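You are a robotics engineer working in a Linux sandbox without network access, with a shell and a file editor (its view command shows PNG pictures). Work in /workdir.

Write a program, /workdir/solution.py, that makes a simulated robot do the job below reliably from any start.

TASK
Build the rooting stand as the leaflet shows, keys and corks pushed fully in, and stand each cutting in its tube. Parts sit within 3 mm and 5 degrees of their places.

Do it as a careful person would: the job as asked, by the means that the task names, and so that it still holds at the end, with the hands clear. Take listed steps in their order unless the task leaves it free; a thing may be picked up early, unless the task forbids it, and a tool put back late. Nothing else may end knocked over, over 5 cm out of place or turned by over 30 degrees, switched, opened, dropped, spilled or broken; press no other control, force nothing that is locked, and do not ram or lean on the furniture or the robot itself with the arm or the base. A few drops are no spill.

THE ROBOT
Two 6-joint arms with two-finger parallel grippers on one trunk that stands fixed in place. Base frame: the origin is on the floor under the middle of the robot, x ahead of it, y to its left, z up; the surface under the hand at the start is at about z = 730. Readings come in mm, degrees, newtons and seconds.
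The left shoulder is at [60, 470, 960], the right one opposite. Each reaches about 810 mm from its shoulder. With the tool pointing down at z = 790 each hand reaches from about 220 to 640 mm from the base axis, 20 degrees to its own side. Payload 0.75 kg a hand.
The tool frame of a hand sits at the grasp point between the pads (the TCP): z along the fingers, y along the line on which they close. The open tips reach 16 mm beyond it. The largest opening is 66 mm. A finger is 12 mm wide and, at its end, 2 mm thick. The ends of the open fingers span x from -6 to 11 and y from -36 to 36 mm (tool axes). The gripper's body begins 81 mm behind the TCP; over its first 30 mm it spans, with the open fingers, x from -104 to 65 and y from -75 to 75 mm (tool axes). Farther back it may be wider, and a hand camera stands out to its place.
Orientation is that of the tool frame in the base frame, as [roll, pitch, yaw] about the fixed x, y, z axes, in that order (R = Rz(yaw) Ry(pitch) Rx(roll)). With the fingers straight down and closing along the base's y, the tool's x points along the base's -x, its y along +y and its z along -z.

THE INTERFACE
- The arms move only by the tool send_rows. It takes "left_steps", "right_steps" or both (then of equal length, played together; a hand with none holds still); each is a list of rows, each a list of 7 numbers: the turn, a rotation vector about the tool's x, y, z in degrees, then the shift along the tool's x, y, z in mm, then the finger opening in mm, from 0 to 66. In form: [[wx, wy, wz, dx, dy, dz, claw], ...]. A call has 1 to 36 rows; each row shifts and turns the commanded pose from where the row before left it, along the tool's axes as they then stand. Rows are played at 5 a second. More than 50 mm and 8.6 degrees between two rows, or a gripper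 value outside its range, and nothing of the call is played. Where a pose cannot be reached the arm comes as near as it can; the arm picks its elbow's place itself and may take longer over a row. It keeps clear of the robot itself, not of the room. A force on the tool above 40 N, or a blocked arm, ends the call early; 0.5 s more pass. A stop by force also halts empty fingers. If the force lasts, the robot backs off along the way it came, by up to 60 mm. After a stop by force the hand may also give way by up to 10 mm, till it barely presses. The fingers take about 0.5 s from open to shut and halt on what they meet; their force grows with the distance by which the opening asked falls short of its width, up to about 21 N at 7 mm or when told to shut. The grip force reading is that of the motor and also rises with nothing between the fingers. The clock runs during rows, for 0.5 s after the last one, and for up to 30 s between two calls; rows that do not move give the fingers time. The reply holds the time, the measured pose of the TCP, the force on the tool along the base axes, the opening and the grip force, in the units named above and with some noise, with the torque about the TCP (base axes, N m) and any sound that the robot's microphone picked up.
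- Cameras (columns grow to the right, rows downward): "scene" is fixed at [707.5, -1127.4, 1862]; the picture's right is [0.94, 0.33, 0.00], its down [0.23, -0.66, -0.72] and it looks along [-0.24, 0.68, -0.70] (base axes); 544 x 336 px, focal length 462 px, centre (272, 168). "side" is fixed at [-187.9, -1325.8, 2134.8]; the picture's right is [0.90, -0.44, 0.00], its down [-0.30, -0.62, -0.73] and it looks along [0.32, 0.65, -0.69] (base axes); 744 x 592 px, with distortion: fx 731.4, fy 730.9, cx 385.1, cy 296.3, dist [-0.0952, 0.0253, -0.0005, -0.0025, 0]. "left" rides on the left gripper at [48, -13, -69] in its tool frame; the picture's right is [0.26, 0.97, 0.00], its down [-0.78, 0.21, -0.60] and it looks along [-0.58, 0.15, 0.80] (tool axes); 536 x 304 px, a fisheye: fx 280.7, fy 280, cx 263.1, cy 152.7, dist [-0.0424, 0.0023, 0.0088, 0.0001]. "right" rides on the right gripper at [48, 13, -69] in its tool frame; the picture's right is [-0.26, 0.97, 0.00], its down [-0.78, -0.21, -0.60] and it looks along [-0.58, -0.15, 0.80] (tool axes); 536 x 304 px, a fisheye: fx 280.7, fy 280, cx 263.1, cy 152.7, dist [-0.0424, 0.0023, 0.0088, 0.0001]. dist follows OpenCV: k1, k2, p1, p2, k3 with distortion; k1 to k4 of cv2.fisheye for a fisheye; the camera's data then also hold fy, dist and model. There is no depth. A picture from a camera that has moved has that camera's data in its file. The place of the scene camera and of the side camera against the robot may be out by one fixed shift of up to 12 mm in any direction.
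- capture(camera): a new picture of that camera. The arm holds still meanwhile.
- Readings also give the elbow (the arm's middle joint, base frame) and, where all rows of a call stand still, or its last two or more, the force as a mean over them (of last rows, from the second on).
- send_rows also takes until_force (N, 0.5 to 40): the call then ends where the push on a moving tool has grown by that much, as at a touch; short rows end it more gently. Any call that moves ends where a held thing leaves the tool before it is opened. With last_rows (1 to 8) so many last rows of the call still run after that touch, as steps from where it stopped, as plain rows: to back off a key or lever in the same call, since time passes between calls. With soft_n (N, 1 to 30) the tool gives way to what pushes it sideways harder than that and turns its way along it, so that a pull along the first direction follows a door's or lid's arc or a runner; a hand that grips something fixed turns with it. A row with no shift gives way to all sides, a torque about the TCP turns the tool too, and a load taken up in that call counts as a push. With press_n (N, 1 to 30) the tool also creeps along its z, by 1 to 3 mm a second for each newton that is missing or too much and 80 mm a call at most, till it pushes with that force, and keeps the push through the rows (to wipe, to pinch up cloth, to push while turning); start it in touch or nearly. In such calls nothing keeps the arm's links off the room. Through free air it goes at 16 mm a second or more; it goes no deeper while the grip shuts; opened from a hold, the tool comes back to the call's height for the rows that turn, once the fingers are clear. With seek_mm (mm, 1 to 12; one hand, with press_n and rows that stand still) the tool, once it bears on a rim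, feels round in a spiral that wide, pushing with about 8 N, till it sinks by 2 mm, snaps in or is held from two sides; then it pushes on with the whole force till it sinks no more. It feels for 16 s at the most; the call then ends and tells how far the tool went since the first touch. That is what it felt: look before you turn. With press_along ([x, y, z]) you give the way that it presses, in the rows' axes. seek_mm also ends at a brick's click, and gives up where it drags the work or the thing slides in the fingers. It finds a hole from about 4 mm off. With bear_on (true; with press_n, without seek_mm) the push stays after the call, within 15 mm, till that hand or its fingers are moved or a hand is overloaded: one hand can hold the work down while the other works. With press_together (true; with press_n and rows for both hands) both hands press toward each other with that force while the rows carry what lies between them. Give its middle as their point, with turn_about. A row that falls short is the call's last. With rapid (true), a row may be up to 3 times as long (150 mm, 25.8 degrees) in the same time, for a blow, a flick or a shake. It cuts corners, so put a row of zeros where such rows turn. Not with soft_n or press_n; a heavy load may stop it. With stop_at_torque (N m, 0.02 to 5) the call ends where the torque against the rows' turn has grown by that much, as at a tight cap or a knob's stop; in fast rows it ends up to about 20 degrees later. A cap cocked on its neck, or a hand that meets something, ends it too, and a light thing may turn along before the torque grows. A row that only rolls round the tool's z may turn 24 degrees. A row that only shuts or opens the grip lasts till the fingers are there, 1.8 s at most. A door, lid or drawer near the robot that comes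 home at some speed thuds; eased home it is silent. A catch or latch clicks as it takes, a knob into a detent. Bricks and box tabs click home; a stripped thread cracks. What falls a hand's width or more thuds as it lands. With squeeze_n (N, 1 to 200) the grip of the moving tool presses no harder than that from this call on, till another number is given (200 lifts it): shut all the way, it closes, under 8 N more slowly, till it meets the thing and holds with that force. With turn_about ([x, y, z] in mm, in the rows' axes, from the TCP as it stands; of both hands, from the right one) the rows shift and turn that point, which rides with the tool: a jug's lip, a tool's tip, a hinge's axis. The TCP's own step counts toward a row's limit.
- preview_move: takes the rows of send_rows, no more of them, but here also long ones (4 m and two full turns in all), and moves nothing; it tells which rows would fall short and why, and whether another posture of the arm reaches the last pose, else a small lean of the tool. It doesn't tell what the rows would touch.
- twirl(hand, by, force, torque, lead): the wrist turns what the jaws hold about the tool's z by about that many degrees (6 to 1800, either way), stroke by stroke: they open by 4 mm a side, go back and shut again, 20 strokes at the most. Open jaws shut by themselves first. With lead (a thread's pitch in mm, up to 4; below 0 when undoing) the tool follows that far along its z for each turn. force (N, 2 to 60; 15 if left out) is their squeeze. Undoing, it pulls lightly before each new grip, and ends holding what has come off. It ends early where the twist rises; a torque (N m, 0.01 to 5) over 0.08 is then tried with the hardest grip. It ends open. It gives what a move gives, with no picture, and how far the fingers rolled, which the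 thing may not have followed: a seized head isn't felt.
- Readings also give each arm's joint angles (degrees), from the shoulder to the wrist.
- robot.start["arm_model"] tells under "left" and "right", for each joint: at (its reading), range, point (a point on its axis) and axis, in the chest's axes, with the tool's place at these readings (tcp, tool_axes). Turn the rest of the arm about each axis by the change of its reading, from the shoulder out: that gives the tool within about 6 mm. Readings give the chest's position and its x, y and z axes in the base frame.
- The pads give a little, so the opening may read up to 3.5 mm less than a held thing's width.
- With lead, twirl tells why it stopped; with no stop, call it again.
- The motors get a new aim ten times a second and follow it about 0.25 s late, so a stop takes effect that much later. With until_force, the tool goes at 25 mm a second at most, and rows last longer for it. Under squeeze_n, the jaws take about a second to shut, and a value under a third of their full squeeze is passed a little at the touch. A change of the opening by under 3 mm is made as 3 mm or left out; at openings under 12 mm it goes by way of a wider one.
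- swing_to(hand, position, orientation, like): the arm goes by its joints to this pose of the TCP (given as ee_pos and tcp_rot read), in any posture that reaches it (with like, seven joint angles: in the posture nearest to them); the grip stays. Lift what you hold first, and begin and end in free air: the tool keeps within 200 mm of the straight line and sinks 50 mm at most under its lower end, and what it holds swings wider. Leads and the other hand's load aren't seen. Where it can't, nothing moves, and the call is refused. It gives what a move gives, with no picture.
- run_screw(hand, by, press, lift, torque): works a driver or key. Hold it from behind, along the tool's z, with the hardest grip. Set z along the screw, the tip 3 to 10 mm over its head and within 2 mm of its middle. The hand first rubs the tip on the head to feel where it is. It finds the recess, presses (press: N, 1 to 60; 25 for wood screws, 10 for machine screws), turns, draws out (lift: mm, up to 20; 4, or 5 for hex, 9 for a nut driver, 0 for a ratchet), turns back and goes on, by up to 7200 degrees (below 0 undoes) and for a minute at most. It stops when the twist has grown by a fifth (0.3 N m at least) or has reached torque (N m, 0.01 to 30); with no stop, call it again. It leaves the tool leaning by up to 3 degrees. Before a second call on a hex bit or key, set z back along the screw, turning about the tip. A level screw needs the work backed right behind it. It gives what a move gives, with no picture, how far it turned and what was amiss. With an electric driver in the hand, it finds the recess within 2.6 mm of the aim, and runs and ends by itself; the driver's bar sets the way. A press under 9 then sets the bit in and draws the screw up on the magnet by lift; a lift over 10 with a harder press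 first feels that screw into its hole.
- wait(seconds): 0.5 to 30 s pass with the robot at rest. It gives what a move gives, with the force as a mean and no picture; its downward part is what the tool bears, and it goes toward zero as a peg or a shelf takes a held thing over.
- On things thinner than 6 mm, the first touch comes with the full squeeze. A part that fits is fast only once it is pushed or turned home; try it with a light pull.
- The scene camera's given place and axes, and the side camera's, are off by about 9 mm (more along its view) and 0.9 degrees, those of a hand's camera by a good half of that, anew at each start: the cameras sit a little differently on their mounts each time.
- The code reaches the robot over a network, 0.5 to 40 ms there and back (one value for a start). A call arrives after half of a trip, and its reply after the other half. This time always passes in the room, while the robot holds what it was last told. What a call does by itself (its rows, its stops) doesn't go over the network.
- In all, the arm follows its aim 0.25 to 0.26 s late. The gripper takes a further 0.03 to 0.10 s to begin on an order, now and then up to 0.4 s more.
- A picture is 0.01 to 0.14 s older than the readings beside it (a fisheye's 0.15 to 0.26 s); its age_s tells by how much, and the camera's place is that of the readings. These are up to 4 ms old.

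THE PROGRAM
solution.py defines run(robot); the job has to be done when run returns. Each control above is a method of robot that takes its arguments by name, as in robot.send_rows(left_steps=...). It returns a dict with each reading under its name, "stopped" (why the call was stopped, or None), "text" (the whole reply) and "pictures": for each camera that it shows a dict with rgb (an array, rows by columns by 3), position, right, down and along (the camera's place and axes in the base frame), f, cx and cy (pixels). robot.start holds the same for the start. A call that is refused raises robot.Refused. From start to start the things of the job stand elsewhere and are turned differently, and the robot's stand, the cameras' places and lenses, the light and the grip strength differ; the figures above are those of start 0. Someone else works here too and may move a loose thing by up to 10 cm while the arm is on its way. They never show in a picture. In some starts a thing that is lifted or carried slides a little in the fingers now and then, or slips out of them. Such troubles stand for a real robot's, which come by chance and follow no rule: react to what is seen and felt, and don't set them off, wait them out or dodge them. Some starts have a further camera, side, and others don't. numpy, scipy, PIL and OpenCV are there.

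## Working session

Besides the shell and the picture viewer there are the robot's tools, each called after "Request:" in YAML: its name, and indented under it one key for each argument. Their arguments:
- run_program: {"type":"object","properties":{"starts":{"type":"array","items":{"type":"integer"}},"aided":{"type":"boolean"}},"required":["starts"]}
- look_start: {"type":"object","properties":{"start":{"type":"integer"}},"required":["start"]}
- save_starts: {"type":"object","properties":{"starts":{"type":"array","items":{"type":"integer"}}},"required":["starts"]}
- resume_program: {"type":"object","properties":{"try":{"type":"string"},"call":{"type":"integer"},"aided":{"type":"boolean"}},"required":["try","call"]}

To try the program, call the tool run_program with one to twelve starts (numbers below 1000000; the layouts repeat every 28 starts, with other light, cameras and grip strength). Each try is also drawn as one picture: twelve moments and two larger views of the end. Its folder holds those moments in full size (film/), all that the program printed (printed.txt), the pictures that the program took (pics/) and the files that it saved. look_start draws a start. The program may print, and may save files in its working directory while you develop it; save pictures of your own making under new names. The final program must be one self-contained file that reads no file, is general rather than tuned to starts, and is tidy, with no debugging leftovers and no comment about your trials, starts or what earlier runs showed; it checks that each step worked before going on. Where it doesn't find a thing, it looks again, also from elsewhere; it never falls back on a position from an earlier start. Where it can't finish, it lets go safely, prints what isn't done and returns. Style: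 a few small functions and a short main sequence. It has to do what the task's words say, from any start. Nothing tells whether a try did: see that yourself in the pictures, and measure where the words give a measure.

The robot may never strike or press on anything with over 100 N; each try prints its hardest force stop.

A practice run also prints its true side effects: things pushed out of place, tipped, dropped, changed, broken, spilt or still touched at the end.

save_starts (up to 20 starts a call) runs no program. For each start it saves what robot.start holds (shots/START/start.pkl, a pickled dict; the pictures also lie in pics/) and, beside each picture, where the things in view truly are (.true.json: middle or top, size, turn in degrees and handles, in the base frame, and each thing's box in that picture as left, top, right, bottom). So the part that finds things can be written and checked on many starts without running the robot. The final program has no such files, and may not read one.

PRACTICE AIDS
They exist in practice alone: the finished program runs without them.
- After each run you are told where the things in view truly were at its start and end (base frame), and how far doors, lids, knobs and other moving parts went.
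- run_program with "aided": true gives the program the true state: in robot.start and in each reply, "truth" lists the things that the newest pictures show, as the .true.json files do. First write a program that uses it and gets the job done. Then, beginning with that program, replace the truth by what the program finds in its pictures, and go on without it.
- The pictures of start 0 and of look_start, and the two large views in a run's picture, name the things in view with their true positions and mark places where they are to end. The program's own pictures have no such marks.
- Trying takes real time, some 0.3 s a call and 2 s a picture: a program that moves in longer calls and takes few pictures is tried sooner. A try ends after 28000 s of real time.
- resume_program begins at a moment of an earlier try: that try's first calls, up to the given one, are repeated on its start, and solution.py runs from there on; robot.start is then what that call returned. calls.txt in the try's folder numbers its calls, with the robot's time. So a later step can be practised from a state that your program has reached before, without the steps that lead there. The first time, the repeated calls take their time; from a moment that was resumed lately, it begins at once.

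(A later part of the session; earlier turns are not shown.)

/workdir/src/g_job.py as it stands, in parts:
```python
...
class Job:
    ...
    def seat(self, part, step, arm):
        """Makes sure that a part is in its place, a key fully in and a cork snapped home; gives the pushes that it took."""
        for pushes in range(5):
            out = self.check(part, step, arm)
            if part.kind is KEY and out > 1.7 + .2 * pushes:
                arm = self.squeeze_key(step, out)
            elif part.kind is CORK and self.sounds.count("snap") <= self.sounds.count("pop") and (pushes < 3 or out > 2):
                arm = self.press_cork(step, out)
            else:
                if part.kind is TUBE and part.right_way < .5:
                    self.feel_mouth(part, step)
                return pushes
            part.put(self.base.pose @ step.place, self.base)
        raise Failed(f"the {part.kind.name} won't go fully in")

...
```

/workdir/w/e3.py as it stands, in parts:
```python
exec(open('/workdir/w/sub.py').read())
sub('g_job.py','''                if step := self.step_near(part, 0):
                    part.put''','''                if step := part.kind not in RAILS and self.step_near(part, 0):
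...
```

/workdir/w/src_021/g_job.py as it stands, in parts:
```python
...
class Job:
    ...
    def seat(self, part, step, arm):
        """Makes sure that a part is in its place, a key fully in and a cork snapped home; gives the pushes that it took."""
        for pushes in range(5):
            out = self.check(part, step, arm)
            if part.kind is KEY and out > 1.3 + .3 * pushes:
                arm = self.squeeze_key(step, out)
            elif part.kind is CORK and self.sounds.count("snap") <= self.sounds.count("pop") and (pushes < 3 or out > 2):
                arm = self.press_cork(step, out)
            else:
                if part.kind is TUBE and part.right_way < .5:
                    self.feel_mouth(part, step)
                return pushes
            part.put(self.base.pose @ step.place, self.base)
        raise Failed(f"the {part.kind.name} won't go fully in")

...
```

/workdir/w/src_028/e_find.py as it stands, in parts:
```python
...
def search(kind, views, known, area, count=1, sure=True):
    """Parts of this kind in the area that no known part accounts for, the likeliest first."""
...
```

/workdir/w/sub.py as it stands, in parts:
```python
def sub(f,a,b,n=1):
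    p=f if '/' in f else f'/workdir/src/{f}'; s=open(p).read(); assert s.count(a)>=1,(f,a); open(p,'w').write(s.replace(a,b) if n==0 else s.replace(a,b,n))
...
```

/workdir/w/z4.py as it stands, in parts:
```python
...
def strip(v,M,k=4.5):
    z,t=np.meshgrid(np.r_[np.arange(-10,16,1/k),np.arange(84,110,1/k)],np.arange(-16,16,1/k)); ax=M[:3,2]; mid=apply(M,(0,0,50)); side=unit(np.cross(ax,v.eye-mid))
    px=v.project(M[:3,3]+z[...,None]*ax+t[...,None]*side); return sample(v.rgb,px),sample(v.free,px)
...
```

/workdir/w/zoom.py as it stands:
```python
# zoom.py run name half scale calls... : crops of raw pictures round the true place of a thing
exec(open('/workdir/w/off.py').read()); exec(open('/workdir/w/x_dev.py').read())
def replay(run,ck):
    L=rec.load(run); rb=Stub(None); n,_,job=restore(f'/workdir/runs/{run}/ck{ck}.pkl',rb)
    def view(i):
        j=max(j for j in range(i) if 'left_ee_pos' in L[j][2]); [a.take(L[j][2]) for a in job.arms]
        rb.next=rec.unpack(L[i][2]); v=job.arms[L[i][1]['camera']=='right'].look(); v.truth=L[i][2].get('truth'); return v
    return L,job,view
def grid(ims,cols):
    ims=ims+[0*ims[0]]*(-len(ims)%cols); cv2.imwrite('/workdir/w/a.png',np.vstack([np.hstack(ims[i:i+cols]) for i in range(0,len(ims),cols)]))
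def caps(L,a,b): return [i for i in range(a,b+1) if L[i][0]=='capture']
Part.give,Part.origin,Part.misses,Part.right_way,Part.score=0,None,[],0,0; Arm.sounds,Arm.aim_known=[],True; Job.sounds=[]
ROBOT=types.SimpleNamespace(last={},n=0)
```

Request:
run_program:
  starts: [208,209,210,211,212,213,214,215,216,217,218,219]

```text
start 208: the program ran to its end; ended at 1849 s after 1061 calls; force stops 0; side effects: none; picture: runs/030_start208/film.png
truly, at the start (base frame, mm): stand base middle [441.0, -27.0, 740.0], turned 170.0 degrees; stand upright middle [512.0, 146.0, 794.0], turned -91.0 degrees; tenon key middle [384.0, 93.0, 737.0], turned -176.0 degrees; stand upright middle [600.0, 144.0, 794.0], turned -91.0 degrees; tenon key middle [314.0, 183.0, 748.0], turned 32.0 degrees; wide rail middle [517.0, 298.0, 743.0], turned -1.0 degrees; narrow rail middle [515.0, 218.0, 743.0], turned -1.0 degrees; rooting tube middle [633.0, -190.0, 788.0], turned -83.0 degrees; green cutting middle [504.0, -326.0, 830.0], turned -34.0 degrees; rooting tube middle [596.0, -235.0, 788.0], turned -161.0 degrees; purple cutting middle [605.0, -328.0, 832.0], turned -34.0 degrees; rooting tube middle [424.0, -257.0, 788.0], turned -59.0 degrees; red cutting middle [404.0, -317.0, 829.0], turned -34.0 degrees; cork collar middle [331.0, -267.0, 742.0], turned -121.0 degrees; cork collar middle [322.0, -136.0, 740.0], turned 172.0 degrees; cork collar middle [681.0, -328.0, 742.0], turned 62.0 degrees
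truly, at the end (base frame, mm): stand base middle [386.0, 14.0, 740.0], turned -151.0 degrees; stand upright middle [469.0, 60.0, 787.0], turned 29.0 degrees; tenon key middle [470.0, 60.0, 827.0], turned -151.0 degrees; stand upright middle [303.0, -32.0, 787.0], turned -151.0 degrees; tenon key middle [302.0, -33.0, 827.0], turned 29.0 degrees; wide rail middle [386.0, 14.0, 777.0], turned -151.0 degrees; narrow rail middle [386.0, 14.0, 811.0], turned 29.0 degrees; rooting tube middle [341.0, -11.0, 786.0], turned -106.0 degrees; green cutting middle [430.0, 40.0, 827.0], turned -111.0 degrees; rooting tube middle [386.0, 14.0, 786.0], turned -77.0 degrees; purple cutting middle [386.0, 13.0, 829.0], turned -107.0 degrees; rooting tube middle [431.0, 39.0, 786.0], turned 151.0 degrees; red cutting middle [340.0, -10.0, 826.0], turned -128.0 degrees; cork collar middle [386.0, 14.0, 837.0], turned 125.0 degrees; cork collar middle [431.0, 39.0, 837.0], turned 58.0 degrees; cork collar middle [341.0, -11.0, 837.0], turned 148.0 degrees
The stand is built, and each cutting stands in its tube.

start 209: the program ran to its end; ended at 2343 s after 1305 calls; force stops 0; side effects: none; picture: runs/030_start209/film.png
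truly, at the start (base frame, mm): stand base middle [502.0, 148.0, 740.0], turned 170.0 degrees; stand upright middle [468.0, 302.0, 794.0], turned -90.0 degrees; tenon key middle [315.0, 428.0, 749.0], turned -175.0 degrees; stand upright middle [556.0, 302.0, 794.0], turned -90.0 degrees; tenon key middle [269.0, 308.0, 748.0], turned -18.0 degrees; wide rail middle [470.0, 454.0, 743.0], turned 0.0 degrees; narrow rail middle [470.0, 374.0, 743.0], turned 0.0 degrees; rooting tube middle [378.0, 56.0, 743.0], turned -2.0 degrees; green cutting middle [454.0, -187.0, 830.0], turned -31.0 degrees; rooting tube middle [298.0, -178.0, 788.0], turned 99.0 degrees; purple cutting middle [555.0, -186.0, 832.0], turned -31.0 degrees; rooting tube middle [661.0, -81.0, 767.0], turned -29.0 degrees; red cutting middle [354.0, -185.0, 829.0], turned -31.0 degrees; cork collar middle [457.0, -124.0, 748.0], turned -83.0 degrees; cork collar middle [556.0, -71.0, 748.0], turned 22.0 degrees; cork collar middle [272.0, -64.0, 742.0], turned -95.0 degrees
truly, at the end (base frame, mm): stand base middle [341.0, 98.0, 740.0], turned -151.0 degrees; stand upright middle [424.0, 144.0, 787.0], turned 29.0 degrees; tenon key middle [258.0, 50.0, 827.0], turned 30.0 degrees; stand upright middle [258.0, 51.0, 787.0], turned 29.0 degrees; tenon key middle [425.0, 144.0, 827.0], turned -150.0 degrees; wide rail middle [341.0, 98.0, 777.0], turned 30.0 degrees; narrow rail middle [341.0, 97.0, 811.0], turned 29.0 degrees; rooting tube middle [342.0, 98.0, 786.0], turned -47.0 degrees; green cutting middle [386.0, 123.0, 827.0], turned -31.0 degrees; rooting tube middle [387.0, 124.0, 786.0], turned -166.0 degrees; purple cutting middle [343.0, 97.0, 829.0], turned -73.0 degrees; rooting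 tube middle [296.0, 71.0, 786.0], turned -83.0 degrees; red cutting middle [297.0, 71.0, 826.0], turned 103.0 degrees; cork collar middle [387.0, 124.0, 837.0], turned 35.0 degrees; cork collar middle [296.0, 72.0, 838.0], turned 62.0 degrees; cork collar middle [342.0, 98.0, 837.0], turned -179.0 degrees
Trouble: the wide rail has slipped out of the fingers.
Trouble: the tube has slipped out of the fingers.
Trouble: the tube has been moved, or something is in the fingers' way.
The stand is built, and each cutting stands in its tube.

start 210: the program ran to its end; ended at 2022 s after 1192 calls; force stops 0; side effects: none; picture: runs/030_start210/film.png
truly, at the start (base frame, mm): stand base middle [539.0, -11.0, 740.0], turned 39.0 degrees; stand upright middle [564.0, 144.0, 794.0], turned -91.0 degrees; tenon key middle [361.0, 127.0, 746.0], turned 149.0 degrees; stand upright middle [652.0, 142.0, 794.0], turned -91.0 degrees; tenon key middle [408.0, 274.0, 749.0], turned -50.0 degrees; wide rail middle [569.0, 296.0, 743.0], turned -1.0 degrees; narrow rail middle [568.0, 216.0, 743.0], turned -1.0 degrees; rooting tube middle [723.0, -238.0, 780.0], turned -123.0 degrees; green cutting middle [542.0, -317.0, 830.0], turned -28.0 degrees; rooting tube middle [360.0, -177.0, 780.0], turned 119.0 degrees; purple cutting middle [643.0, -309.0, 832.0], turned -28.0 degrees; rooting tube middle [516.0, -99.0, 757.0], turned 103.0 degrees; red cutting middle [442.0, -319.0, 829.0], turned -28.0 degrees; cork collar middle [461.0, -243.0, 748.0], turned -159.0 degrees; cork collar middle [507.0, -251.0, 748.0], turned -88.0 degrees; cork collar middle [383.0, -335.0, 748.0], turned -159.0 degrees
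truly, at the end (base frame, mm): stand base middle [436.0, 15.0, 740.0], turned 31.0 degrees; stand upright middle [518.0, 63.0, 787.0], turned -149.0 degrees; tenon key middle [519.0, 64.0, 827.0], turned -149.0 degrees; stand upright middle [354.0, -33.0, 787.0], turned -149.0 degrees; tenon key middle [354.0, -34.0, 827.0], turned 31.0 degrees; wide rail middle [436.0, 15.0, 777.0], turned -149.0 degrees; narrow rail middle [436.0, 15.0, 811.0], turned 31.0 degrees; rooting tube middle [392.0, -11.0, 786.0], turned 171.0 degrees; green cutting middle [481.0, 43.0, 827.0], turned 163.0 degrees; rooting tube middle [436.0, 16.0, 786.0], turned 33.0 degrees; purple cutting middle [437.0, 16.0, 829.0], turned -76.0 degrees; rooting tube middle [481.0, 42.0, 786.0], turned 48.0 degrees; red cutting middle [390.0, -11.0, 826.0], turned -122.0 degrees; cork collar middle [481.0, 42.0, 837.0], turned -42.0 degrees; cork collar middle [436.0, 16.0, 837.0], turned 43.0 degrees; cork collar middle [392.0, -11.0, 837.0], turned -148.0 degrees
Trouble: the base has been moved, or something is in the fingers' way.
Trouble: the tube has been moved, or something is in the fingers' way.
The stand is built, and each cutting stands in its tube.

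start 211: the program ran to its end; ended at 1799 s after 987 calls; force stops 0; side effects: none; picture: runs/030_start211/film.png
truly, at the start (base frame, mm): stand base middle [519.0, 37.0, 740.0], turned 144.0 degrees; stand upright middle [456.0, 199.0, 794.0], turned -91.0 degrees; tenon key middle [389.0, 190.0, 749.0], turned -92.0 degrees; stand upright middle [543.0, 198.0, 794.0], turned -91.0 degrees; tenon key middle [312.0, 156.0, 737.0], turned -170.0 degrees; wide rail middle [459.0, 351.0, 743.0], turned -1.0 degrees; narrow rail middle [458.0, 271.0, 743.0], turned -1.0 degrees; rooting tube middle [483.0, -187.0, 788.0], turned 148.0 degrees; green cutting middle [437.0, -269.0, 830.0], turned -30.0 degrees; rooting tube middle [643.0, -186.0, 772.0], turned -117.0 degrees; purple cutting middle [538.0, -265.0, 832.0], turned -30.0 degrees; rooting tube middle [569.0, -108.0, 788.0], turned 67.0 degrees; red cutting middle [337.0, -267.0, 829.0], turned -30.0 degrees; cork collar middle [620.0, -295.0, 740.0], turned -42.0 degrees; cork collar middle [360.0, -175.0, 748.0], turned -33.0 degrees; cork collar middle [264.0, -270.0, 740.0], turned -150.0 degrees
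truly, at the end (base frame, mm): stand base middle [349.0, 19.0, 740.0], turned -149.0 degrees; stand upright middle [268.0, -29.0, 787.0], turned -149.0 degrees; tenon key middle [267.0, -29.0, 827.0], turned 31.0 degrees; stand upright middle [431.0, 68.0, 787.0], turned 31.0 degrees; tenon key middle [433.0, 70.0, 827.0], turned -149.0 degrees; wide rail middle [350.0, 20.0, 777.0], turned 31.0 degrees; narrow rail middle [350.0, 20.0, 811.0], turned 31.0 degrees; rooting tube middle [394.0, 47.0, 786.0], turned -68.0 degrees; green cutting middle [393.0, 47.0, 827.0], turned -92.0 degrees; rooting tube middle [305.0, -7.0, 786.0], turned 32.0 degrees; purple cutting middle [350.0, 19.0, 828.0], turned -90.0 degrees; rooting tube middle [350.0, 20.0, 786.0], turned 67.0 degrees; red cutting middle [304.0, -7.0, 826.0], turned -100.0 degrees; cork collar middle [350.0, 20.0, 837.0], turned -100.0 degrees; cork collar middle [394.0, 47.0, 837.0], turned 130.0 degrees; cork collar middle [305.0, -7.0, 837.0], turned -84.0 degrees
Trouble: the tube has been moved, or something is in the fingers' way.
The stand is built, and each cutting stands in its tube.

start 212: the program ran to its end; ended at 1904 s after 1043 calls; force stops 0; side effects: none; picture: runs/030_start212/film.png
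truly, at the start (base frame, mm): stand base middle [478.0, 96.0, 740.0], turned 8.0 degrees; stand upright middle [468.0, 252.0, 794.0], turned -90.0 degrees; tenon key middle [317.0, 316.0, 749.0], turned 49.0 degrees; stand upright middle [556.0, 252.0, 794.0], turned -90.0 degrees; tenon key middle [288.0, 266.0, 749.0], turned 169.0 degrees; wide rail middle [470.0, 404.0, 743.0], turned 0.0 degrees; narrow rail middle [470.0, 324.0, 743.0], turned 0.0 degrees; rooting tube middle [632.0, -135.0, 769.0], turned 124.0 degrees; green cutting middle [426.0, -207.0, 830.0], turned -29.0 degrees; rooting tube middle [287.0, 33.0, 743.0], turned 1.0 degrees; purple cutting middle [527.0, -201.0, 832.0], turned -29.0 degrees; rooting tube middle [294.0, -101.0, 788.0], turned -69.0 degrees; red cutting middle [326.0, -206.0, 829.0], turned -29.0 degrees; cork collar middle [546.0, -49.0, 748.0], turned -96.0 degrees; cork collar middle [408.0, -115.0, 748.0], turned -64.0 degrees; cork collar middle [501.0, -154.0, 748.0], turned 172.0 degrees
truly, at the end (base frame, mm): stand base middle [346.0, 62.0, 740.0], turned 31.0 degrees; stand upright middle [427.0, 111.0, 787.0], turned 31.0 degrees; tenon key middle [428.0, 111.0, 827.0], turned -149.0 degrees; stand upright middle [264.0, 13.0, 787.0], turned -149.0 degrees; tenon key middle [263.0, 13.0, 827.0], turned 31.0 degrees; wide rail middle [346.0, 62.0, 777.0], turned 31.0 degrees; narrow rail middle [346.0, 62.0, 811.0], turned 31.0 degrees; rooting tube middle [301.0, 35.0, 786.0], turned -105.0 degrees; green cutting middle [390.0, 89.0, 827.0], turned -97.0 degrees; rooting tube middle [347.0, 63.0, 786.0], turned 137.0 degrees; purple cutting middle [347.0, 63.0, 828.0], turned -96.0 degrees; rooting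 tube middle [391.0, 89.0, 786.0], turned 46.0 degrees; red cutting middle [302.0, 36.0, 826.0], turned 109.0 degrees; cork collar middle [391.0, 89.0, 837.0], turned -61.0 degrees; cork collar middle [301.0, 35.0, 837.0], turned 124.0 degrees; cork collar middle [347.0, 63.0, 837.0], turned -120.0 degrees
Trouble: the tube has been moved, or something is in the fingers' way.
The stand is built, and each cutting stands in its tube.

start 213: the program ran to its end; ended at 1820 s after 1028 calls; force stops 0; side effects: none; picture: runs/030_start213/film.png
truly, at the start (base frame, mm): stand base middle [545.0, -15.0, 740.0], turned 32.0 degrees; stand upright middle [498.0, 163.0, 794.0], turned -91.0 degrees; tenon key middle [314.0, 269.0, 749.0], turned 119.0 degrees; stand upright middle [586.0, 163.0, 794.0], turned -91.0 degrees; tenon key middle [392.0, 153.0, 749.0], turned -18.0 degrees; wide rail middle [501.0, 315.0, 743.0], turned -1.0 degrees; narrow rail middle [501.0, 235.0, 743.0], turned -1.0 degrees; rooting tube middle [411.0, -273.0, 788.0], turned -29.0 degrees; green cutting middle [486.0, -331.0, 830.0], turned -28.0 degrees; rooting tube middle [477.0, -266.0, 788.0], turned 140.0 degrees; purple cutting middle [586.0, -323.0, 832.0], turned -28.0 degrees; rooting tube middle [321.0, -98.0, 743.0], turned -175.0 degrees; red cutting middle [386.0, -333.0, 829.0], turned -28.0 degrees; cork collar middle [633.0, -235.0, 748.0], turned 82.0 degrees; cork collar middle [624.0, -170.0, 748.0], turned 145.0 degrees; cork collar middle [302.0, -300.0, 743.0], turned -135.0 degrees
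truly, at the end (base frame, mm): stand base middle [389.0, 17.0, 740.0], turned 31.0 degrees; stand upright middle [471.0, 66.0, 787.0], turned 31.0 degrees; tenon key middle [471.0, 65.0, 827.0], turned -150.0 degrees; stand upright middle [307.0, -31.0, 787.0], turned -149.0 degrees; tenon key middle [307.0, -32.0, 827.0], turned 31.0 degrees; wide rail middle [389.0, 18.0, 777.0], turned -149.0 degrees; narrow rail middle [389.0, 17.0, 811.0], turned -149.0 degrees; rooting tube middle [434.0, 44.0, 786.0], turned 102.0 degrees; green cutting middle [433.0, 43.0, 827.0], turned -35.0 degrees; rooting tube middle [389.0, 18.0, 786.0], turned -104.0 degrees; purple cutting middle [390.0, 18.0, 828.0], turned -105.0 degrees; rooting tube middle [344.0, -9.0, 786.0], turned 179.0 degrees; red cutting middle [342.0, -8.0, 826.0], turned -105.0 degrees; cork collar middle [389.0, 18.0, 837.0], turned -151.0 degrees; cork collar middle [434.0, 44.0, 837.0], turned -146.0 degrees; cork collar middle [344.0, -9.0, 837.0], turned 89.0 degrees
Trouble: the key has been moved, or something is in the fingers' way.
The stand is built, and each cutting stands in its tube.

start 214: the program ran to its end; ended at 2013 s after 1105 calls; force stops 0; side effects: none; picture: runs/030_start214/film.png
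truly, at the start (base frame, mm): stand base middle [444.0, 103.0, 740.0], turned -18.0 degrees; stand upright middle [518.0, 252.0, 794.0], turned -90.0 degrees; tenon key middle [332.0, 359.0, 749.0], turned 114.0 degrees; stand upright middle [606.0, 252.0, 794.0], turned -90.0 degrees; tenon key middle [314.0, 294.0, 746.0], turned -46.0 degrees; wide rail middle [520.0, 404.0, 743.0], turned 0.0 degrees; narrow rail middle [520.0, 324.0, 743.0], turned 0.0 degrees; rooting tube middle [418.0, -173.0, 788.0], turned -105.0 degrees; green cutting middle [487.0, -219.0, 830.0], turned -30.0 degrees; rooting tube middle [596.0, -90.0, 788.0], turned -54.0 degrees; purple cutting middle [588.0, -215.0, 832.0], turned -30.0 degrees; rooting tube middle [702.0, -145.0, 757.0], turned 74.0 degrees; red cutting middle [387.0, -217.0, 829.0], turned -30.0 degrees; cork collar middle [339.0, -108.0, 748.0], turned 77.0 degrees; cork collar middle [540.0, -146.0, 748.0], turned 3.0 degrees; cork collar middle [311.0, -209.0, 740.0], turned -66.0 degrees
truly, at the end (base frame, mm): stand base middle [385.0, 55.0, 740.0], turned 31.0 degrees; stand upright middle [467.0, 103.0, 787.0], turned 31.0 degrees; tenon key middle [303.0, 5.0, 827.0], turned 31.0 degrees; stand upright middle [304.0, 6.0, 787.0], turned 31.0 degrees; tenon key middle [468.0, 104.0, 827.0], turned -149.0 degrees; wide rail middle [386.0, 55.0, 778.0], turned 31.0 degrees; narrow rail middle [385.0, 55.0, 811.0], turned 31.0 degrees; rooting tube middle [430.0, 82.0, 786.0], turned 48.0 degrees; green cutting middle [429.0, 82.0, 827.0], turned -111.0 degrees; rooting tube middle [386.0, 56.0, 786.0], turned 16.0 degrees; purple cutting middle [387.0, 55.0, 829.0], turned -92.0 degrees; rooting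 tube middle [341.0, 29.0, 786.0], turned -147.0 degrees; red cutting middle [341.0, 29.0, 826.0], turned 106.0 degrees; cork collar middle [430.0, 82.0, 837.0], turned -37.0 degrees; cork collar middle [386.0, 56.0, 837.0], turned 122.0 degrees; cork collar middle [341.0, 29.0, 837.0], turned 49.0 degrees
Trouble: the purple cutting has been moved, or something is in the fingers' way.
The stand is built, and each cutting stands in its tube.

start 215: the program ran to its end; ended at 1867 s after 1092 calls; force stops 0; side effects: none; picture: runs/030_start215/film.png
truly, at the start (base frame, mm): stand base middle [520.0, -12.0, 740.0], turned -90.0 degrees; stand upright middle [518.0, 152.0, 794.0], turned -90.0 degrees; tenon key middle [413.0, 131.0, 749.0], turned 90.0 degrees; stand upright middle [606.0, 152.0, 794.0], turned -90.0 degrees; tenon key middle [305.0, 228.0, 737.0], turned -97.0 degrees; wide rail middle [468.0, 309.0, 743.0], turned -1.0 degrees; narrow rail middle [539.0, 220.0, 743.0], turned 4.0 degrees; rooting tube middle [402.0, -131.0, 780.0], turned 41.0 degrees; green cutting middle [496.0, -318.0, 830.0], turned -29.0 degrees; rooting tube middle [339.0, -73.0, 743.0], turned -175.0 degrees; purple cutting middle [597.0, -313.0, 832.0], turned -29.0 degrees; rooting tube middle [595.0, -214.0, 788.0], turned -160.0 degrees; red cutting middle [397.0, -316.0, 829.0], turned -29.0 degrees; cork collar middle [642.0, -219.0, 748.0], turned 5.0 degrees; cork collar middle [322.0, -348.0, 743.0], turned 81.0 degrees; cork collar middle [313.0, -269.0, 740.0], turned 58.0 degrees
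truly, at the end (base frame, mm): stand base middle [388.0, 24.0, 740.0], turned -150.0 degrees; stand upright middle [470.0, 71.0, 787.0], turned 30.0 degrees; tenon key middle [303.0, -23.0, 827.0], turned 29.0 degrees; stand upright middle [305.0, -23.0, 787.0], turned -150.0 degrees; tenon key middle [470.0, 71.0, 827.0], turned -150.0 degrees; wide rail middle [388.0, 24.0, 777.0], turned -150.0 degrees; narrow rail middle [387.0, 24.0, 811.0], turned 30.0 degrees; rooting tube middle [432.0, 51.0, 786.0], turned -45.0 degrees; green cutting middle [431.0, 51.0, 827.0], turned -126.0 degrees; rooting tube middle [342.0, -1.0, 786.0], turned 171.0 degrees; purple cutting middle [388.0, 24.0, 829.0], turned -101.0 degrees; rooting tube middle [387.0, 24.0, 786.0], turned -139.0 degrees; red cutting middle [341.0, -1.0, 826.0], turned -102.0 degrees; cork collar middle [432.0, 51.0, 837.0], turned 93.0 degrees; cork collar middle [342.0, -1.0, 837.0], turned -55.0 degrees; cork collar middle [387.0, 24.0, 837.0], turned 142.0 degrees
The stand is built, and each cutting stands in its tube.

start 216: the program ran to its end; ended at 1865 s after 1005 calls; force stops 0; side effects: none; picture: runs/030_start216/film.png
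truly, at the start (base frame, mm): stand base middle [476.0, 143.0, 740.0], turned -16.0 degrees; stand upright middle [449.0, 311.0, 794.0], turned -90.0 degrees; tenon key middle [379.0, 321.0, 749.0], turned -33.0 degrees; stand upright middle [537.0, 311.0, 794.0], turned -90.0 degrees; tenon key middle [289.0, 401.0, 749.0], turned 99.0 degrees; wide rail middle [452.0, 463.0, 743.0], turned 0.0 degrees; narrow rail middle [451.0, 383.0, 743.0], turned 0.0 degrees; rooting tube middle [353.0, -92.0, 788.0], turned -105.0 degrees; green cutting middle [437.0, -169.0, 830.0], turned -30.0 degrees; rooting tube middle [356.0, 17.0, 780.0], turned -118.0 degrees; purple cutting middle [538.0, -165.0, 832.0], turned -30.0 degrees; rooting tube middle [497.0, -89.0, 788.0], turned 117.0 degrees; red cutting middle [337.0, -167.0, 829.0], turned -30.0 degrees; cork collar middle [262.0, -42.0, 740.0], turned -83.0 degrees; cork collar middle [262.0, -182.0, 740.0], turned 169.0 degrees; cork collar middle [428.0, -77.0, 748.0], turned 167.0 degrees
truly, at the end (base frame, mm): stand base middle [348.0, 117.0, 740.0], turned 31.0 degrees; stand upright middle [430.0, 165.0, 787.0], turned -149.0 degrees; tenon key middle [265.0, 67.0, 827.0], turned 31.0 degrees; stand upright middle [266.0, 68.0, 787.0], turned 31.0 degrees; tenon key middle [431.0, 165.0, 827.0], turned -149.0 degrees; wide rail middle [348.0, 116.0, 777.0], turned 31.0 degrees; narrow rail middle [348.0, 116.0, 811.0], turned 31.0 degrees; rooting tube middle [348.0, 116.0, 786.0], turned -53.0 degrees; green cutting middle [391.0, 141.0, 827.0], turned -41.0 degrees; rooting tube middle [392.0, 143.0, 786.0], turned -2.0 degrees; purple cutting middle [348.0, 116.0, 829.0], turned -83.0 degrees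; rooting tube middle [303.0, 90.0, 786.0], turned 151.0 degrees; red cutting middle [304.0, 90.0, 826.0], turned 99.0 degrees; cork collar middle [392.0, 143.0, 837.0], turned -146.0 degrees; cork collar middle [303.0, 90.0, 837.0], turned -159.0 degrees; cork collar middle [348.0, 116.0, 837.0], turned -60.0 degrees
Trouble: the cork has been moved, or something is in the fingers' way.
Trouble: the arm has no clear way.
The stand is built, and each cutting stands in its tube.

start 217: the program ran to its end; ended at 1753 s after 996 calls; force stops 0; side effects: none; picture: runs/030_start217/film.png
truly, at the start (base frame, mm): stand base middle [492.0, 43.0, 740.0], turned 15.0 degrees; stand upright middle [468.0, 202.0, 794.0], turned -90.0 degrees; tenon key middle [373.0, 195.0, 749.0], turned -47.0 degrees; stand upright middle [556.0, 202.0, 794.0], turned -90.0 degrees; tenon key middle [288.0, 169.0, 749.0], turned -119.0 degrees; wide rail middle [470.0, 354.0, 743.0], turned 0.0 degrees; narrow rail middle [470.0, 274.0, 743.0], turned 0.0 degrees; rooting tube middle [274.0, -84.0, 780.0], turned -13.0 degrees; green cutting middle [437.0, -269.0, 830.0], turned -30.0 degrees; rooting tube middle [573.0, -117.0, 788.0], turned -3.0 degrees; purple cutting middle [538.0, -265.0, 832.0], turned -30.0 degrees; rooting tube middle [306.0, -129.0, 788.0], turned -105.0 degrees; red cutting middle [342.0, -270.0, 829.0], turned -30.0 degrees; cork collar middle [373.0, -218.0, 748.0], turned 175.0 degrees; cork collar middle [547.0, -184.0, 748.0], turned 11.0 degrees; cork collar middle [622.0, -188.0, 740.0], turned 38.0 degrees
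truly, at the end (base frame, mm): stand base middle [345.0, 21.0, 740.0], turned 30.0 degrees; stand upright middle [426.0, 69.0, 787.0], turned -150.0 degrees; tenon key middle [263.0, -27.0, 827.0], turned 30.0 degrees; stand upright middle [263.0, -27.0, 787.0], turned -150.0 degrees; tenon key middle [427.0, 70.0, 827.0], turned -150.0 degrees; wide rail middle [345.0, 21.0, 777.0], turned 30.0 degrees; narrow rail middle [345.0, 21.0, 811.0], turned 30.0 degrees; rooting tube middle [389.0, 47.0, 786.0], turned 106.0 degrees; green cutting middle [392.0, 47.0, 827.0], turned 84.0 degrees; rooting tube middle [300.0, -5.0, 786.0], turned 15.0 degrees; purple cutting middle [345.0, 20.0, 828.0], turned -108.0 degrees; rooting tube middle [344.0, 21.0, 786.0], turned -43.0 degrees; red cutting middle [299.0, -5.0, 826.0], turned -104.0 degrees; cork collar middle [344.0, 21.0, 837.0], turned 26.0 degrees; cork collar middle [389.0, 47.0, 837.0], turned 118.0 degrees; cork collar middle [300.0, -5.0, 837.0], turned -2.0 degrees
The stand is built, and each cutting stands in its tube.

start 218: the program ran to its end; ended at 2147 s after 1168 calls; force stops 0; side effects: none; picture: runs/030_start218/film.png
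truly, at the start (base frame, mm): stand base middle [541.0, 137.0, 740.0], turned 96.0 degrees; stand upright middle [468.0, 302.0, 794.0], turned -90.0 degrees; tenon key middle [328.0, 298.0, 749.0], turned 169.0 degrees; stand upright middle [556.0, 302.0, 794.0], turned -90.0 degrees; tenon key middle [256.0, 387.0, 737.0], turned -101.0 degrees; wide rail middle [470.0, 454.0, 743.0], turned 0.0 degrees; narrow rail middle [470.0, 374.0, 743.0], turned 0.0 degrees; rooting tube middle [567.0, -94.0, 788.0], turned 97.0 degrees; green cutting middle [437.0, -169.0, 830.0], turned -30.0 degrees; rooting tube middle [277.0, -176.0, 788.0], turned -148.0 degrees; purple cutting middle [538.0, -165.0, 832.0], turned -30.0 degrees; rooting tube middle [279.0, 18.0, 780.0], turned -87.0 degrees; red cutting middle [337.0, -167.0, 829.0], turned -30.0 degrees; cork collar middle [355.0, -95.0, 748.0], turned -168.0 degrees; cork collar middle [366.0, 18.0, 740.0], turned -95.0 degrees; cork collar middle [515.0, -76.0, 748.0], turned 148.0 degrees
truly, at the end (base frame, mm): stand base middle [344.0, 108.0, 740.0], turned 31.0 degrees; stand upright middle [425.0, 156.0, 787.0], turned 31.0 degrees; tenon key middle [262.0, 59.0, 827.0], turned 31.0 degrees; stand upright middle [262.0, 59.0, 787.0], turned -149.0 degrees; tenon key middle [427.0, 157.0, 827.0], turned -149.0 degrees; wide rail middle [344.0, 107.0, 777.0], turned 31.0 degrees; narrow rail middle [344.0, 108.0, 811.0], turned 31.0 degrees; rooting tube middle [300.0, 81.0, 786.0], turned -119.0 degrees; green cutting middle [387.0, 134.0, 827.0], turned -59.0 degrees; rooting tube middle [345.0, 108.0, 786.0], turned -161.0 degrees; purple cutting middle [345.0, 107.0, 828.0], turned -77.0 degrees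; rooting tube middle [389.0, 134.0, 786.0], turned 37.0 degrees; red cutting middle [301.0, 82.0, 826.0], turned 110.0 degrees; cork collar middle [345.0, 108.0, 837.0], turned -32.0 degrees; cork collar middle [389.0, 134.0, 837.0], turned -78.0 degrees; cork collar middle [300.0, 81.0, 837.0], turned -92.0 degrees
Trouble: the cork has been moved, or something is in the fingers' way.
The stand is built, and each cutting stands in its tube.

start 219: the program ran to its end; ended at 2015 s after 1074 calls; force stops 0; side effects: none; picture: runs/030_start219/film.png
truly, at the start (base frame, mm): stand base middle [426.0, 61.0, 740.0], turned 31.0 degrees; stand upright middle [468.0, 202.0, 794.0], turned -90.0 degrees; tenon key middle [256.0, 197.0, 745.0], turned -163.0 degrees; stand upright middle [556.0, 202.0, 794.0], turned -90.0 degrees; tenon key middle [286.0, 271.0, 749.0], turned 18.0 degrees; wide rail middle [470.0, 354.0, 743.0], turned 0.0 degrees; narrow rail middle [470.0, 274.0, 743.0], turned 0.0 degrees; rooting tube middle [377.0, -40.0, 756.0], turned 175.0 degrees; green cutting middle [475.0, -255.0, 830.0], turned -19.0 degrees; rooting tube middle [270.0, -57.0, 743.0], turned 12.0 degrees; purple cutting middle [574.0, -235.0, 832.0], turned -19.0 degrees; rooting tube middle [544.0, -102.0, 788.0], turned -52.0 degrees; red cutting middle [377.0, -273.0, 829.0], turned -19.0 degrees; cork collar middle [308.0, -254.0, 748.0], turned 109.0 degrees; cork collar middle [599.0, -155.0, 748.0], turned 35.0 degrees; cork collar middle [364.0, -181.0, 748.0], turned -18.0 degrees
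truly, at the end (base frame, mm): stand base middle [348.0, 21.0, 740.0], turned 31.0 degrees; stand upright middle [429.0, 70.0, 787.0], turned -149.0 degrees; tenon key middle [429.0, 71.0, 827.0], turned -149.0 degrees; stand upright middle [267.0, -28.0, 787.0], turned -149.0 degrees; tenon key middle [266.0, -29.0, 827.0], turned 31.0 degrees; wide rail middle [348.0, 21.0, 777.0], turned 31.0 degrees; narrow rail middle [347.0, 21.0, 811.0], turned -149.0 degrees; rooting tube middle [392.0, 48.0, 786.0], turned 24.0 degrees; green cutting middle [390.0, 48.0, 827.0], turned -108.0 degrees; rooting tube middle [303.0, -6.0, 786.0], turned 120.0 degrees; purple cutting middle [348.0, 20.0, 829.0], turned -92.0 degrees; rooting tube middle [347.0, 21.0, 786.0], turned -56.0 degrees; red cutting middle [302.0, -5.0, 826.0], turned -119.0 degrees; cork collar middle [392.0, 48.0, 837.0], turned -118.0 degrees; cork collar middle [303.0, -6.0, 837.0], turned 15.0 degrees; cork collar middle [347.0, 21.0, 837.0], turned 96.0 degrees
Trouble: the tube has been moved, or something is in the fingers' way.
The stand is built, and each cutting stands in its tube.
```

```bash
cd /workdir; ls runs/030_start211; cat runs/030_start211/printed.txt; ls w/*.py | head -80; grep -rl "truly, at the end" runs/030_start211 | head
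```

```text
calls.txt
film
film.png
pics
printed.txt
solution.py
Trouble: the tube has been moved, or something is in the fingers' way.
The stand is built, and each cutting stands in its tube.
w/an1.py
w/an2.py
w/an3.py
w/an4.py
w/an5.py
w/an6.py
w/an7.py
w/an8.py
w/body.py
w/build.py
w/c1.py
w/c10.py
w/c11.py
w/c12.py
w/c2.py
w/c3.py
w/c4.py
w/c5.py
w/c6.py
w/c7.py
w/c8.py
w/c9.py
w/carve.py
w/carve2.py
w/ck1.py
w/ck2.py
w/cl.py
w/cr.py
w/creep.py
w/creep2.py
w/creep3.py
w/cu1.py
w/cu2.py
w/d1.py
w/dev.py
w/dry.py
w/e1.py
w/e2.py
w/e3.py
w/e4.py
w/e5.py
w/ed1.py
w/ed10.py
w/ed2.py
w/ed3.py
w/ed4.py
w/ed5.py
w/ed6.py
w/ed7.py
w/ed8.py
w/ed9.py
w/f0.py
w/f1.py
w/f2.py
w/fing.py
w/geo.py
w/h1.py
w/h2.py
w/h3.py
w/h4.py
w/h5.py
w/heard.py
w/k1.py
w/k2.py
w/k3.py
w/k4.py
w/keys.py
w/kin.py
w/ky1.py
w/last_dev.py
w/m1.py
w/m2.py
w/m3.py
w/m4.py
w/m5.py
w/m6.py
w/m7.py
w/map.py
w/mem.py
w/mo.py
```

View /workdir/runs/030_start211/film.png

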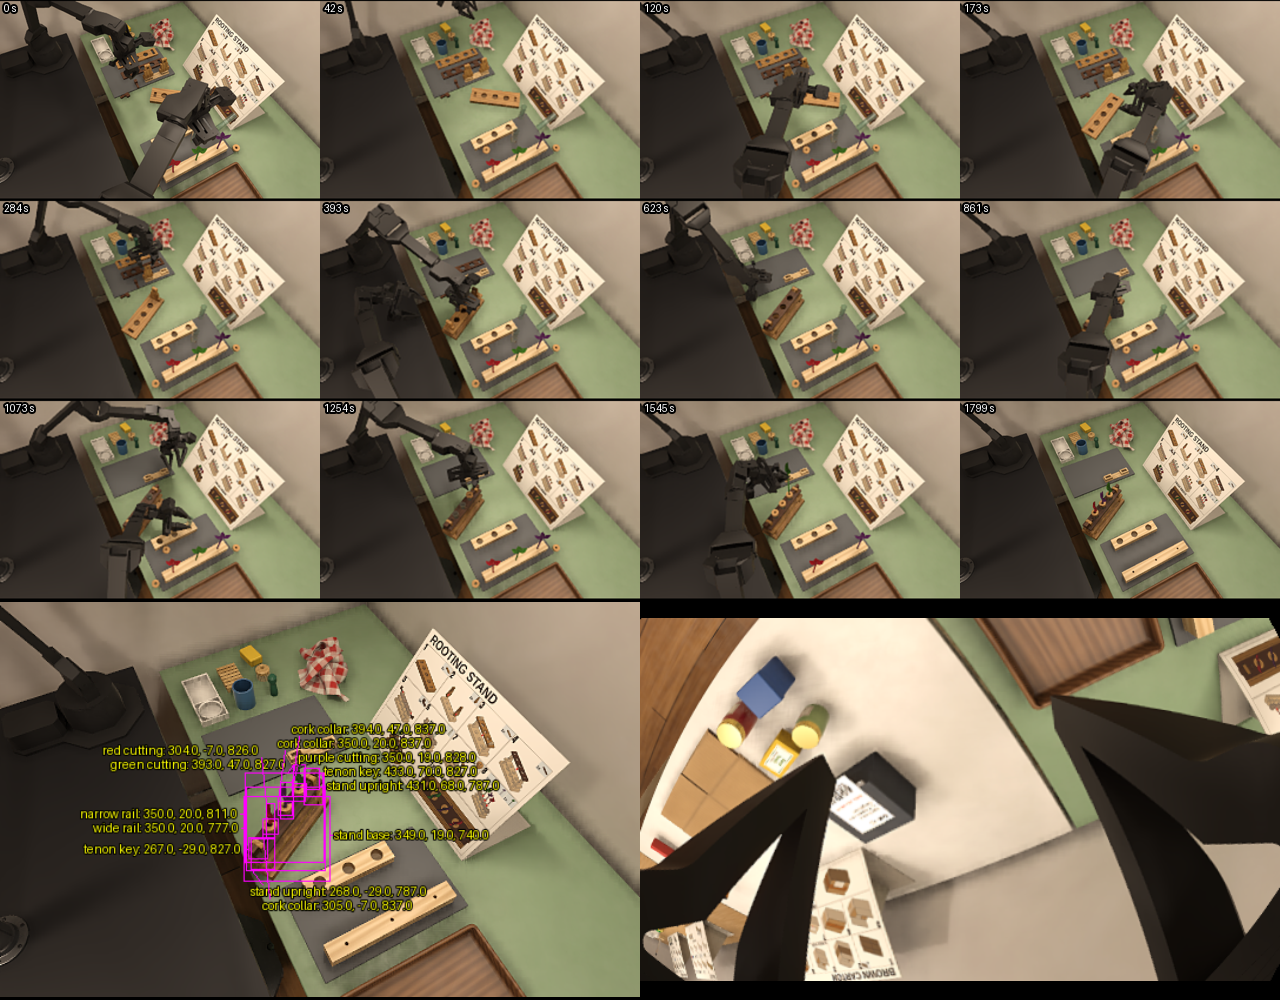

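```bash
cd /workdir; cat > w/m030.py <<'E'
import numpy as np
# base, heading, uprights, keys, wide, narrow, tubes, corks
R={208:((386,14),29,[(469,60),(303,-32)],[(470,60),(302,-33)],(386,14),(386,14),[(341,-11),(386,14),(431,39)],[(386,14),(431,39),(341,-11)]),
209:((341,98),29,[(424,144),(258,51)],[(425,144),(258,50)],(341,98),(341,97),[(342,98),(387,124),(296,71)],[(387,124),(296,72),(342,98)]),
210:((436,15),31,[(518,63),(354,-33)],[(519,64),(354,-34)],(436,15),(436,15),[(392,-11),(436,16),(481,42)],[(481,42),(436,16),(392,-11)]),
211:((349,19),31,[(431,68),(268,-29)],[(433,70),(267,-29)],(350,20),(350,20),[(394,47),(305,-7),(350,20)],[(350,20),(394,47),(305,-7)]),
212:((346,62),31,[(427,111),(264,13)],[(428,111),(263,13)],(346,62),(346,62),[(301,35),(347,63),(391,89)],[(391,89),(301,35),(347,63)]),
213:((389,17),31,[(471,66),(307,-31)],[(471,65),(307,-32)],(389,18),(389,17),[(434,44),(389,18),(344,-9)],[(389,18),(434,44),(344,-9)]),
214:((385,55),31,[(467,103),(304,6)],[(468,104),(303,5)],(386,55),(385,55),[(430,82),(386,56),(341,29)],[(430,82),(386,56),(341,29)]),
215:((388,24),30,[(470,71),(305,-23)],[(470,71),(303,-23)],(388,24),(387,24),[(432,51),(342,-1),(387,24)],[(432,51),(342,-1),(387,24)]),
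216:((348,117),31,[(430,165),(266,68)],[(431,165),(265,67)],(348,116),(348,116),[(348,116),(392,143),(303,90)],[(392,143),(303,90),(348,116)]),
217:((345,21),30,[(426,69),(263,-27)],[(427,70),(263,-27)],(345,21),(345,21),[(389,47),(300,-5),(344,21)],[(344,21),(389,47),(300,-5)]),
218:((344,108),31,[(425,156),(262,59)],[(427,157),(262,59)],(344,107),(344,108),[(300,81),(345,108),(389,134)],[(345,108),(389,134),(300,81)]),
219:((348,21),31,[(429,70),(267,-28)],[(429,71),(266,-29)],(348,21),(347,21),[(392,48),(303,-6),(347,21)],[(392,48),(303,-6),(347,21)])}
np.set_printoptions(precision=1,suppress=True,linewidth=200)
for s,(b,h,U,K,w,n,T,C) in R.items():
    d=np.subtract(*U); h=np.arctan2(d[1],d[0]); M=np.array([[np.cos(h),np.sin(h)],[-np.sin(h),np.cos(h)]])
    f=lambda P:(np.array(P)-b)@M.T
    off=lambda P,xs:np.array([min(np.hypot(p[0]-x,p[1]) for x in xs) for p in f(P)])
    print(s,'up',off(U,(95,-95)),'key',abs(f(K)[:,0])-95.2,'key-up',abs(f(K)[:,0])-abs(f(U)[:,0]),'rails',off([w,n],(0,)),'tubes',off(T,(-52,0,52)),'corks',off(C,(-52,0,52)))
E
python3 w/m030.py; cat w/keys.py | head -30
```

```text
208 up [0.1 0.1] key [0.6 1.1] key-up [0.9 1.4] rails [0. 0.] tubes [0.5 0.  0.5] corks [0.  0.5 0.5]
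209 up [0.4 0.6] key [0.6 0.7] key-up [0.9 0.5] rails [0. 1.] tubes [1.  0.9 1.6] corks [0.9 0.7 1. ]
210 up [0. 0.] key [1.2 0.3] key-up [1.4 0.5] rails [0. 0.] tubes [0.9 1.  0.7] corks [0.7 1.  0.9]
211 up [0.6 0.9] key [ 3.1 -0.2] key-up [2.7 0.9] rails [1.4 1.4] tubes [1.4 0.9 1.4] corks [1.4 1.4 0.9]
212 up [0.4 0.6] key [0.3 1.2] key-up [0.9 0.9] rails [0. 0.] tubes [0.5 1.4 0.5] corks [0.5 0.5 1.4]
213 up [0.7 0.4] key [-0.2  0.3] key-up [-0.5  0.5] rails [1. 0.] tubes [0.6 1.  0.5] corks [1.  0.6 0.5]
214 up [0.7 0.8] key [1.2 0.8] key-up [1.4 1.4] rails [1. 0.] tubes [0.5 1.4 0.9] corks [0.5 1.4 0.9]
215 up [0.5 0.5] key [-0.7  1.9] key-up [0.  1.7] rails [0. 1.] tubes [1.7 1.1 1. ] corks [1.7 1.1 1. ]
216 up [0.4 0.7] key [0.7 1.7] key-up [0.9 1.4] rails [1. 1.] tubes [1.  0.9 0.6] corks [0.9 0.6 1. ]
217 up [0.9 0.3] key [ 0.3 -0.2] key-up [1.4 0. ] rails [0. 0.] tubes [0.9 0.4 1. ] corks [1.  0.9 0.4]
218 up [0.9 0.6] key [1.2 0.3] key-up [2.2 0. ] rails [1. 0.] tubes [0.8 1.  0.7] corks [1.  0.7 0.8]
219 up [0.3 0.3] key [-0.   0.8] key-up [0.5 1.4] rails [0. 1.] tubes [0.5 0.5 1. ] corks [0.5 0.5 1. ]
exec(open('/workdir/w/zoom.py').read())
run=sys.argv[1]; L=rec.load(run); last=None; out=''
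for i,(n,k,r) in enumerate(L):
    T=r.get('truth') or []; b=[t for t in T if t['name']=='stand base']
    if i<int(sys.argv[2]) or i>int(sys.argv[3]) or not b: continue
    y=(b[0]['yaw']+60)%180-60; B=inv(shift(*b[0]['centre'])@turn(z=y*DEG))
    f=lambda w:sorted(round(apply(B,t['centre'])[0]) for t in T if w in t['name'])
    d=(f('key'),f('upright'),f('narrow'))
    if d!=last: out+=f' {i}:{d}'.replace(', ',',').replace('[','').replace(']',''); last=d
print(run,out)
```

```bash
cd /workdir; python3 - <<'E'
import re,glob,numpy as np
rows=[]
for f in sorted(glob.glob('runs/02[0-5]_start*/log.txt')):
    prev=''
    for l in open(f):
        if 'squeezed' in l: prev='sq'
        m=re.search(r'checked (\S+) \[\s*(\S+)\s+(\S+)\s+(\S+)\].*TRUE ( ?key\[.*)',l)
        if m and abs(float(m[4].strip(']'))-86.8)<3:
            t=re.search(r'key\[\s*(-?\d+)',m[5])
            rows.append((float(m[1]),abs(float(t[1]))-95.2,prev=='sq')); 
        if 'checked' in l: prev=''
r=np.array(rows); print(len(r))
for name,s in(('after squeeze',r[r[:,2]>0]),('other',r[(r[:,2]==0)&(r[:,0]<5)])):
    print(name,len(s),'meas pct',np.percentile(s[:,0],[5,25,50,75,90,95]).round(1),'true',np.percentile(s[:,1],[5,25,50,75,90,95]).round(1),'err mean/sd',(s[:,0]-s[:,1]).mean().round(2),(s[:,0]-s[:,1]).std().round(2))
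s=r[r[:,0]<5]
for lo,hi in((-3,0),(0,.5),(.5,1),(1,1.3),(1.3,1.7),(1.7,2.2),(2.2,3),(3,5)):
    q=s[(s[:,0]>lo)&(s[:,0]<=hi)]; print(lo,hi,len(q),dict(zip(*[x.tolist() for x in np.unique(q[:,1].round(1),return_counts=True)])))
E
grep -n "capture\|squeeze" runs/030_start211/calls.txt | tail -12 | cut -c1-160
```

```text
393
after squeeze 89 meas pct [0.1 0.3 0.7 1.1 1.7 4.9] true [-0.2 -0.2  0.8  0.8  1.8  5.2] err mean/sd 0.21 0.57
other 237 meas pct [0.1 0.7 1.1 1.8 2.7 2.9] true [-0.2  0.8  0.8  1.8  2.8  3.8] err mean/sd 0.07 0.64
-3 0 16 {-0.2: 8, 0.8: 8}
0 0.5 65 {-1.2: 1, -0.2: 33, 0.8: 30, 1.8: 1}
0.5 1 97 {-1.2: 1, -0.2: 33, 0.8: 56, 1.8: 7}
1 1.3 44 {-0.2: 7, 0.8: 25, 1.8: 12}
1.3 1.7 33 {-0.2: 1, 0.8: 15, 1.8: 16, 2.8: 1}
1.7 2.2 22 {0.8: 4, 1.8: 13, 2.8: 5}
2.2 3 35 {1.8: 5, 2.8: 21, 3.8: 9}
3 5 9 {2.8: 5, 3.8: 3, 5.8: 1}
951:951 1737.1 s capture
953:953 1743.3 s capture
955:955 1746.8 s capture
956:956 1746.8 s capture
970:970 1762.7 s capture
971:971 1762.7 s capture
975:975 1771.1 s capture
977:977 1774.5 s capture
979:979 1777.8 s capture
981:981 1782.3 s capture
983:983 1785.3 s capture
985:985 1787.9 s capture
```

```bash
cd /workdir; python3 - <<'E'
exec(open('w/sub.py').read())
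sub('g_job.py','out > 1.7 + .2 * pushes','out > 1.3 + .3 * pushes')
E
python3 w/build.py; python3 -m py_compile solution.py; diff solution.py w/solution_030.py; cp solution.py w/solution_031.py
```

```text
1616c1616
<             if part.kind is KEY and out > 1.3 + .3 * pushes:
---
>             if part.kind is KEY and out > 1.7 + .2 * pushes:
```

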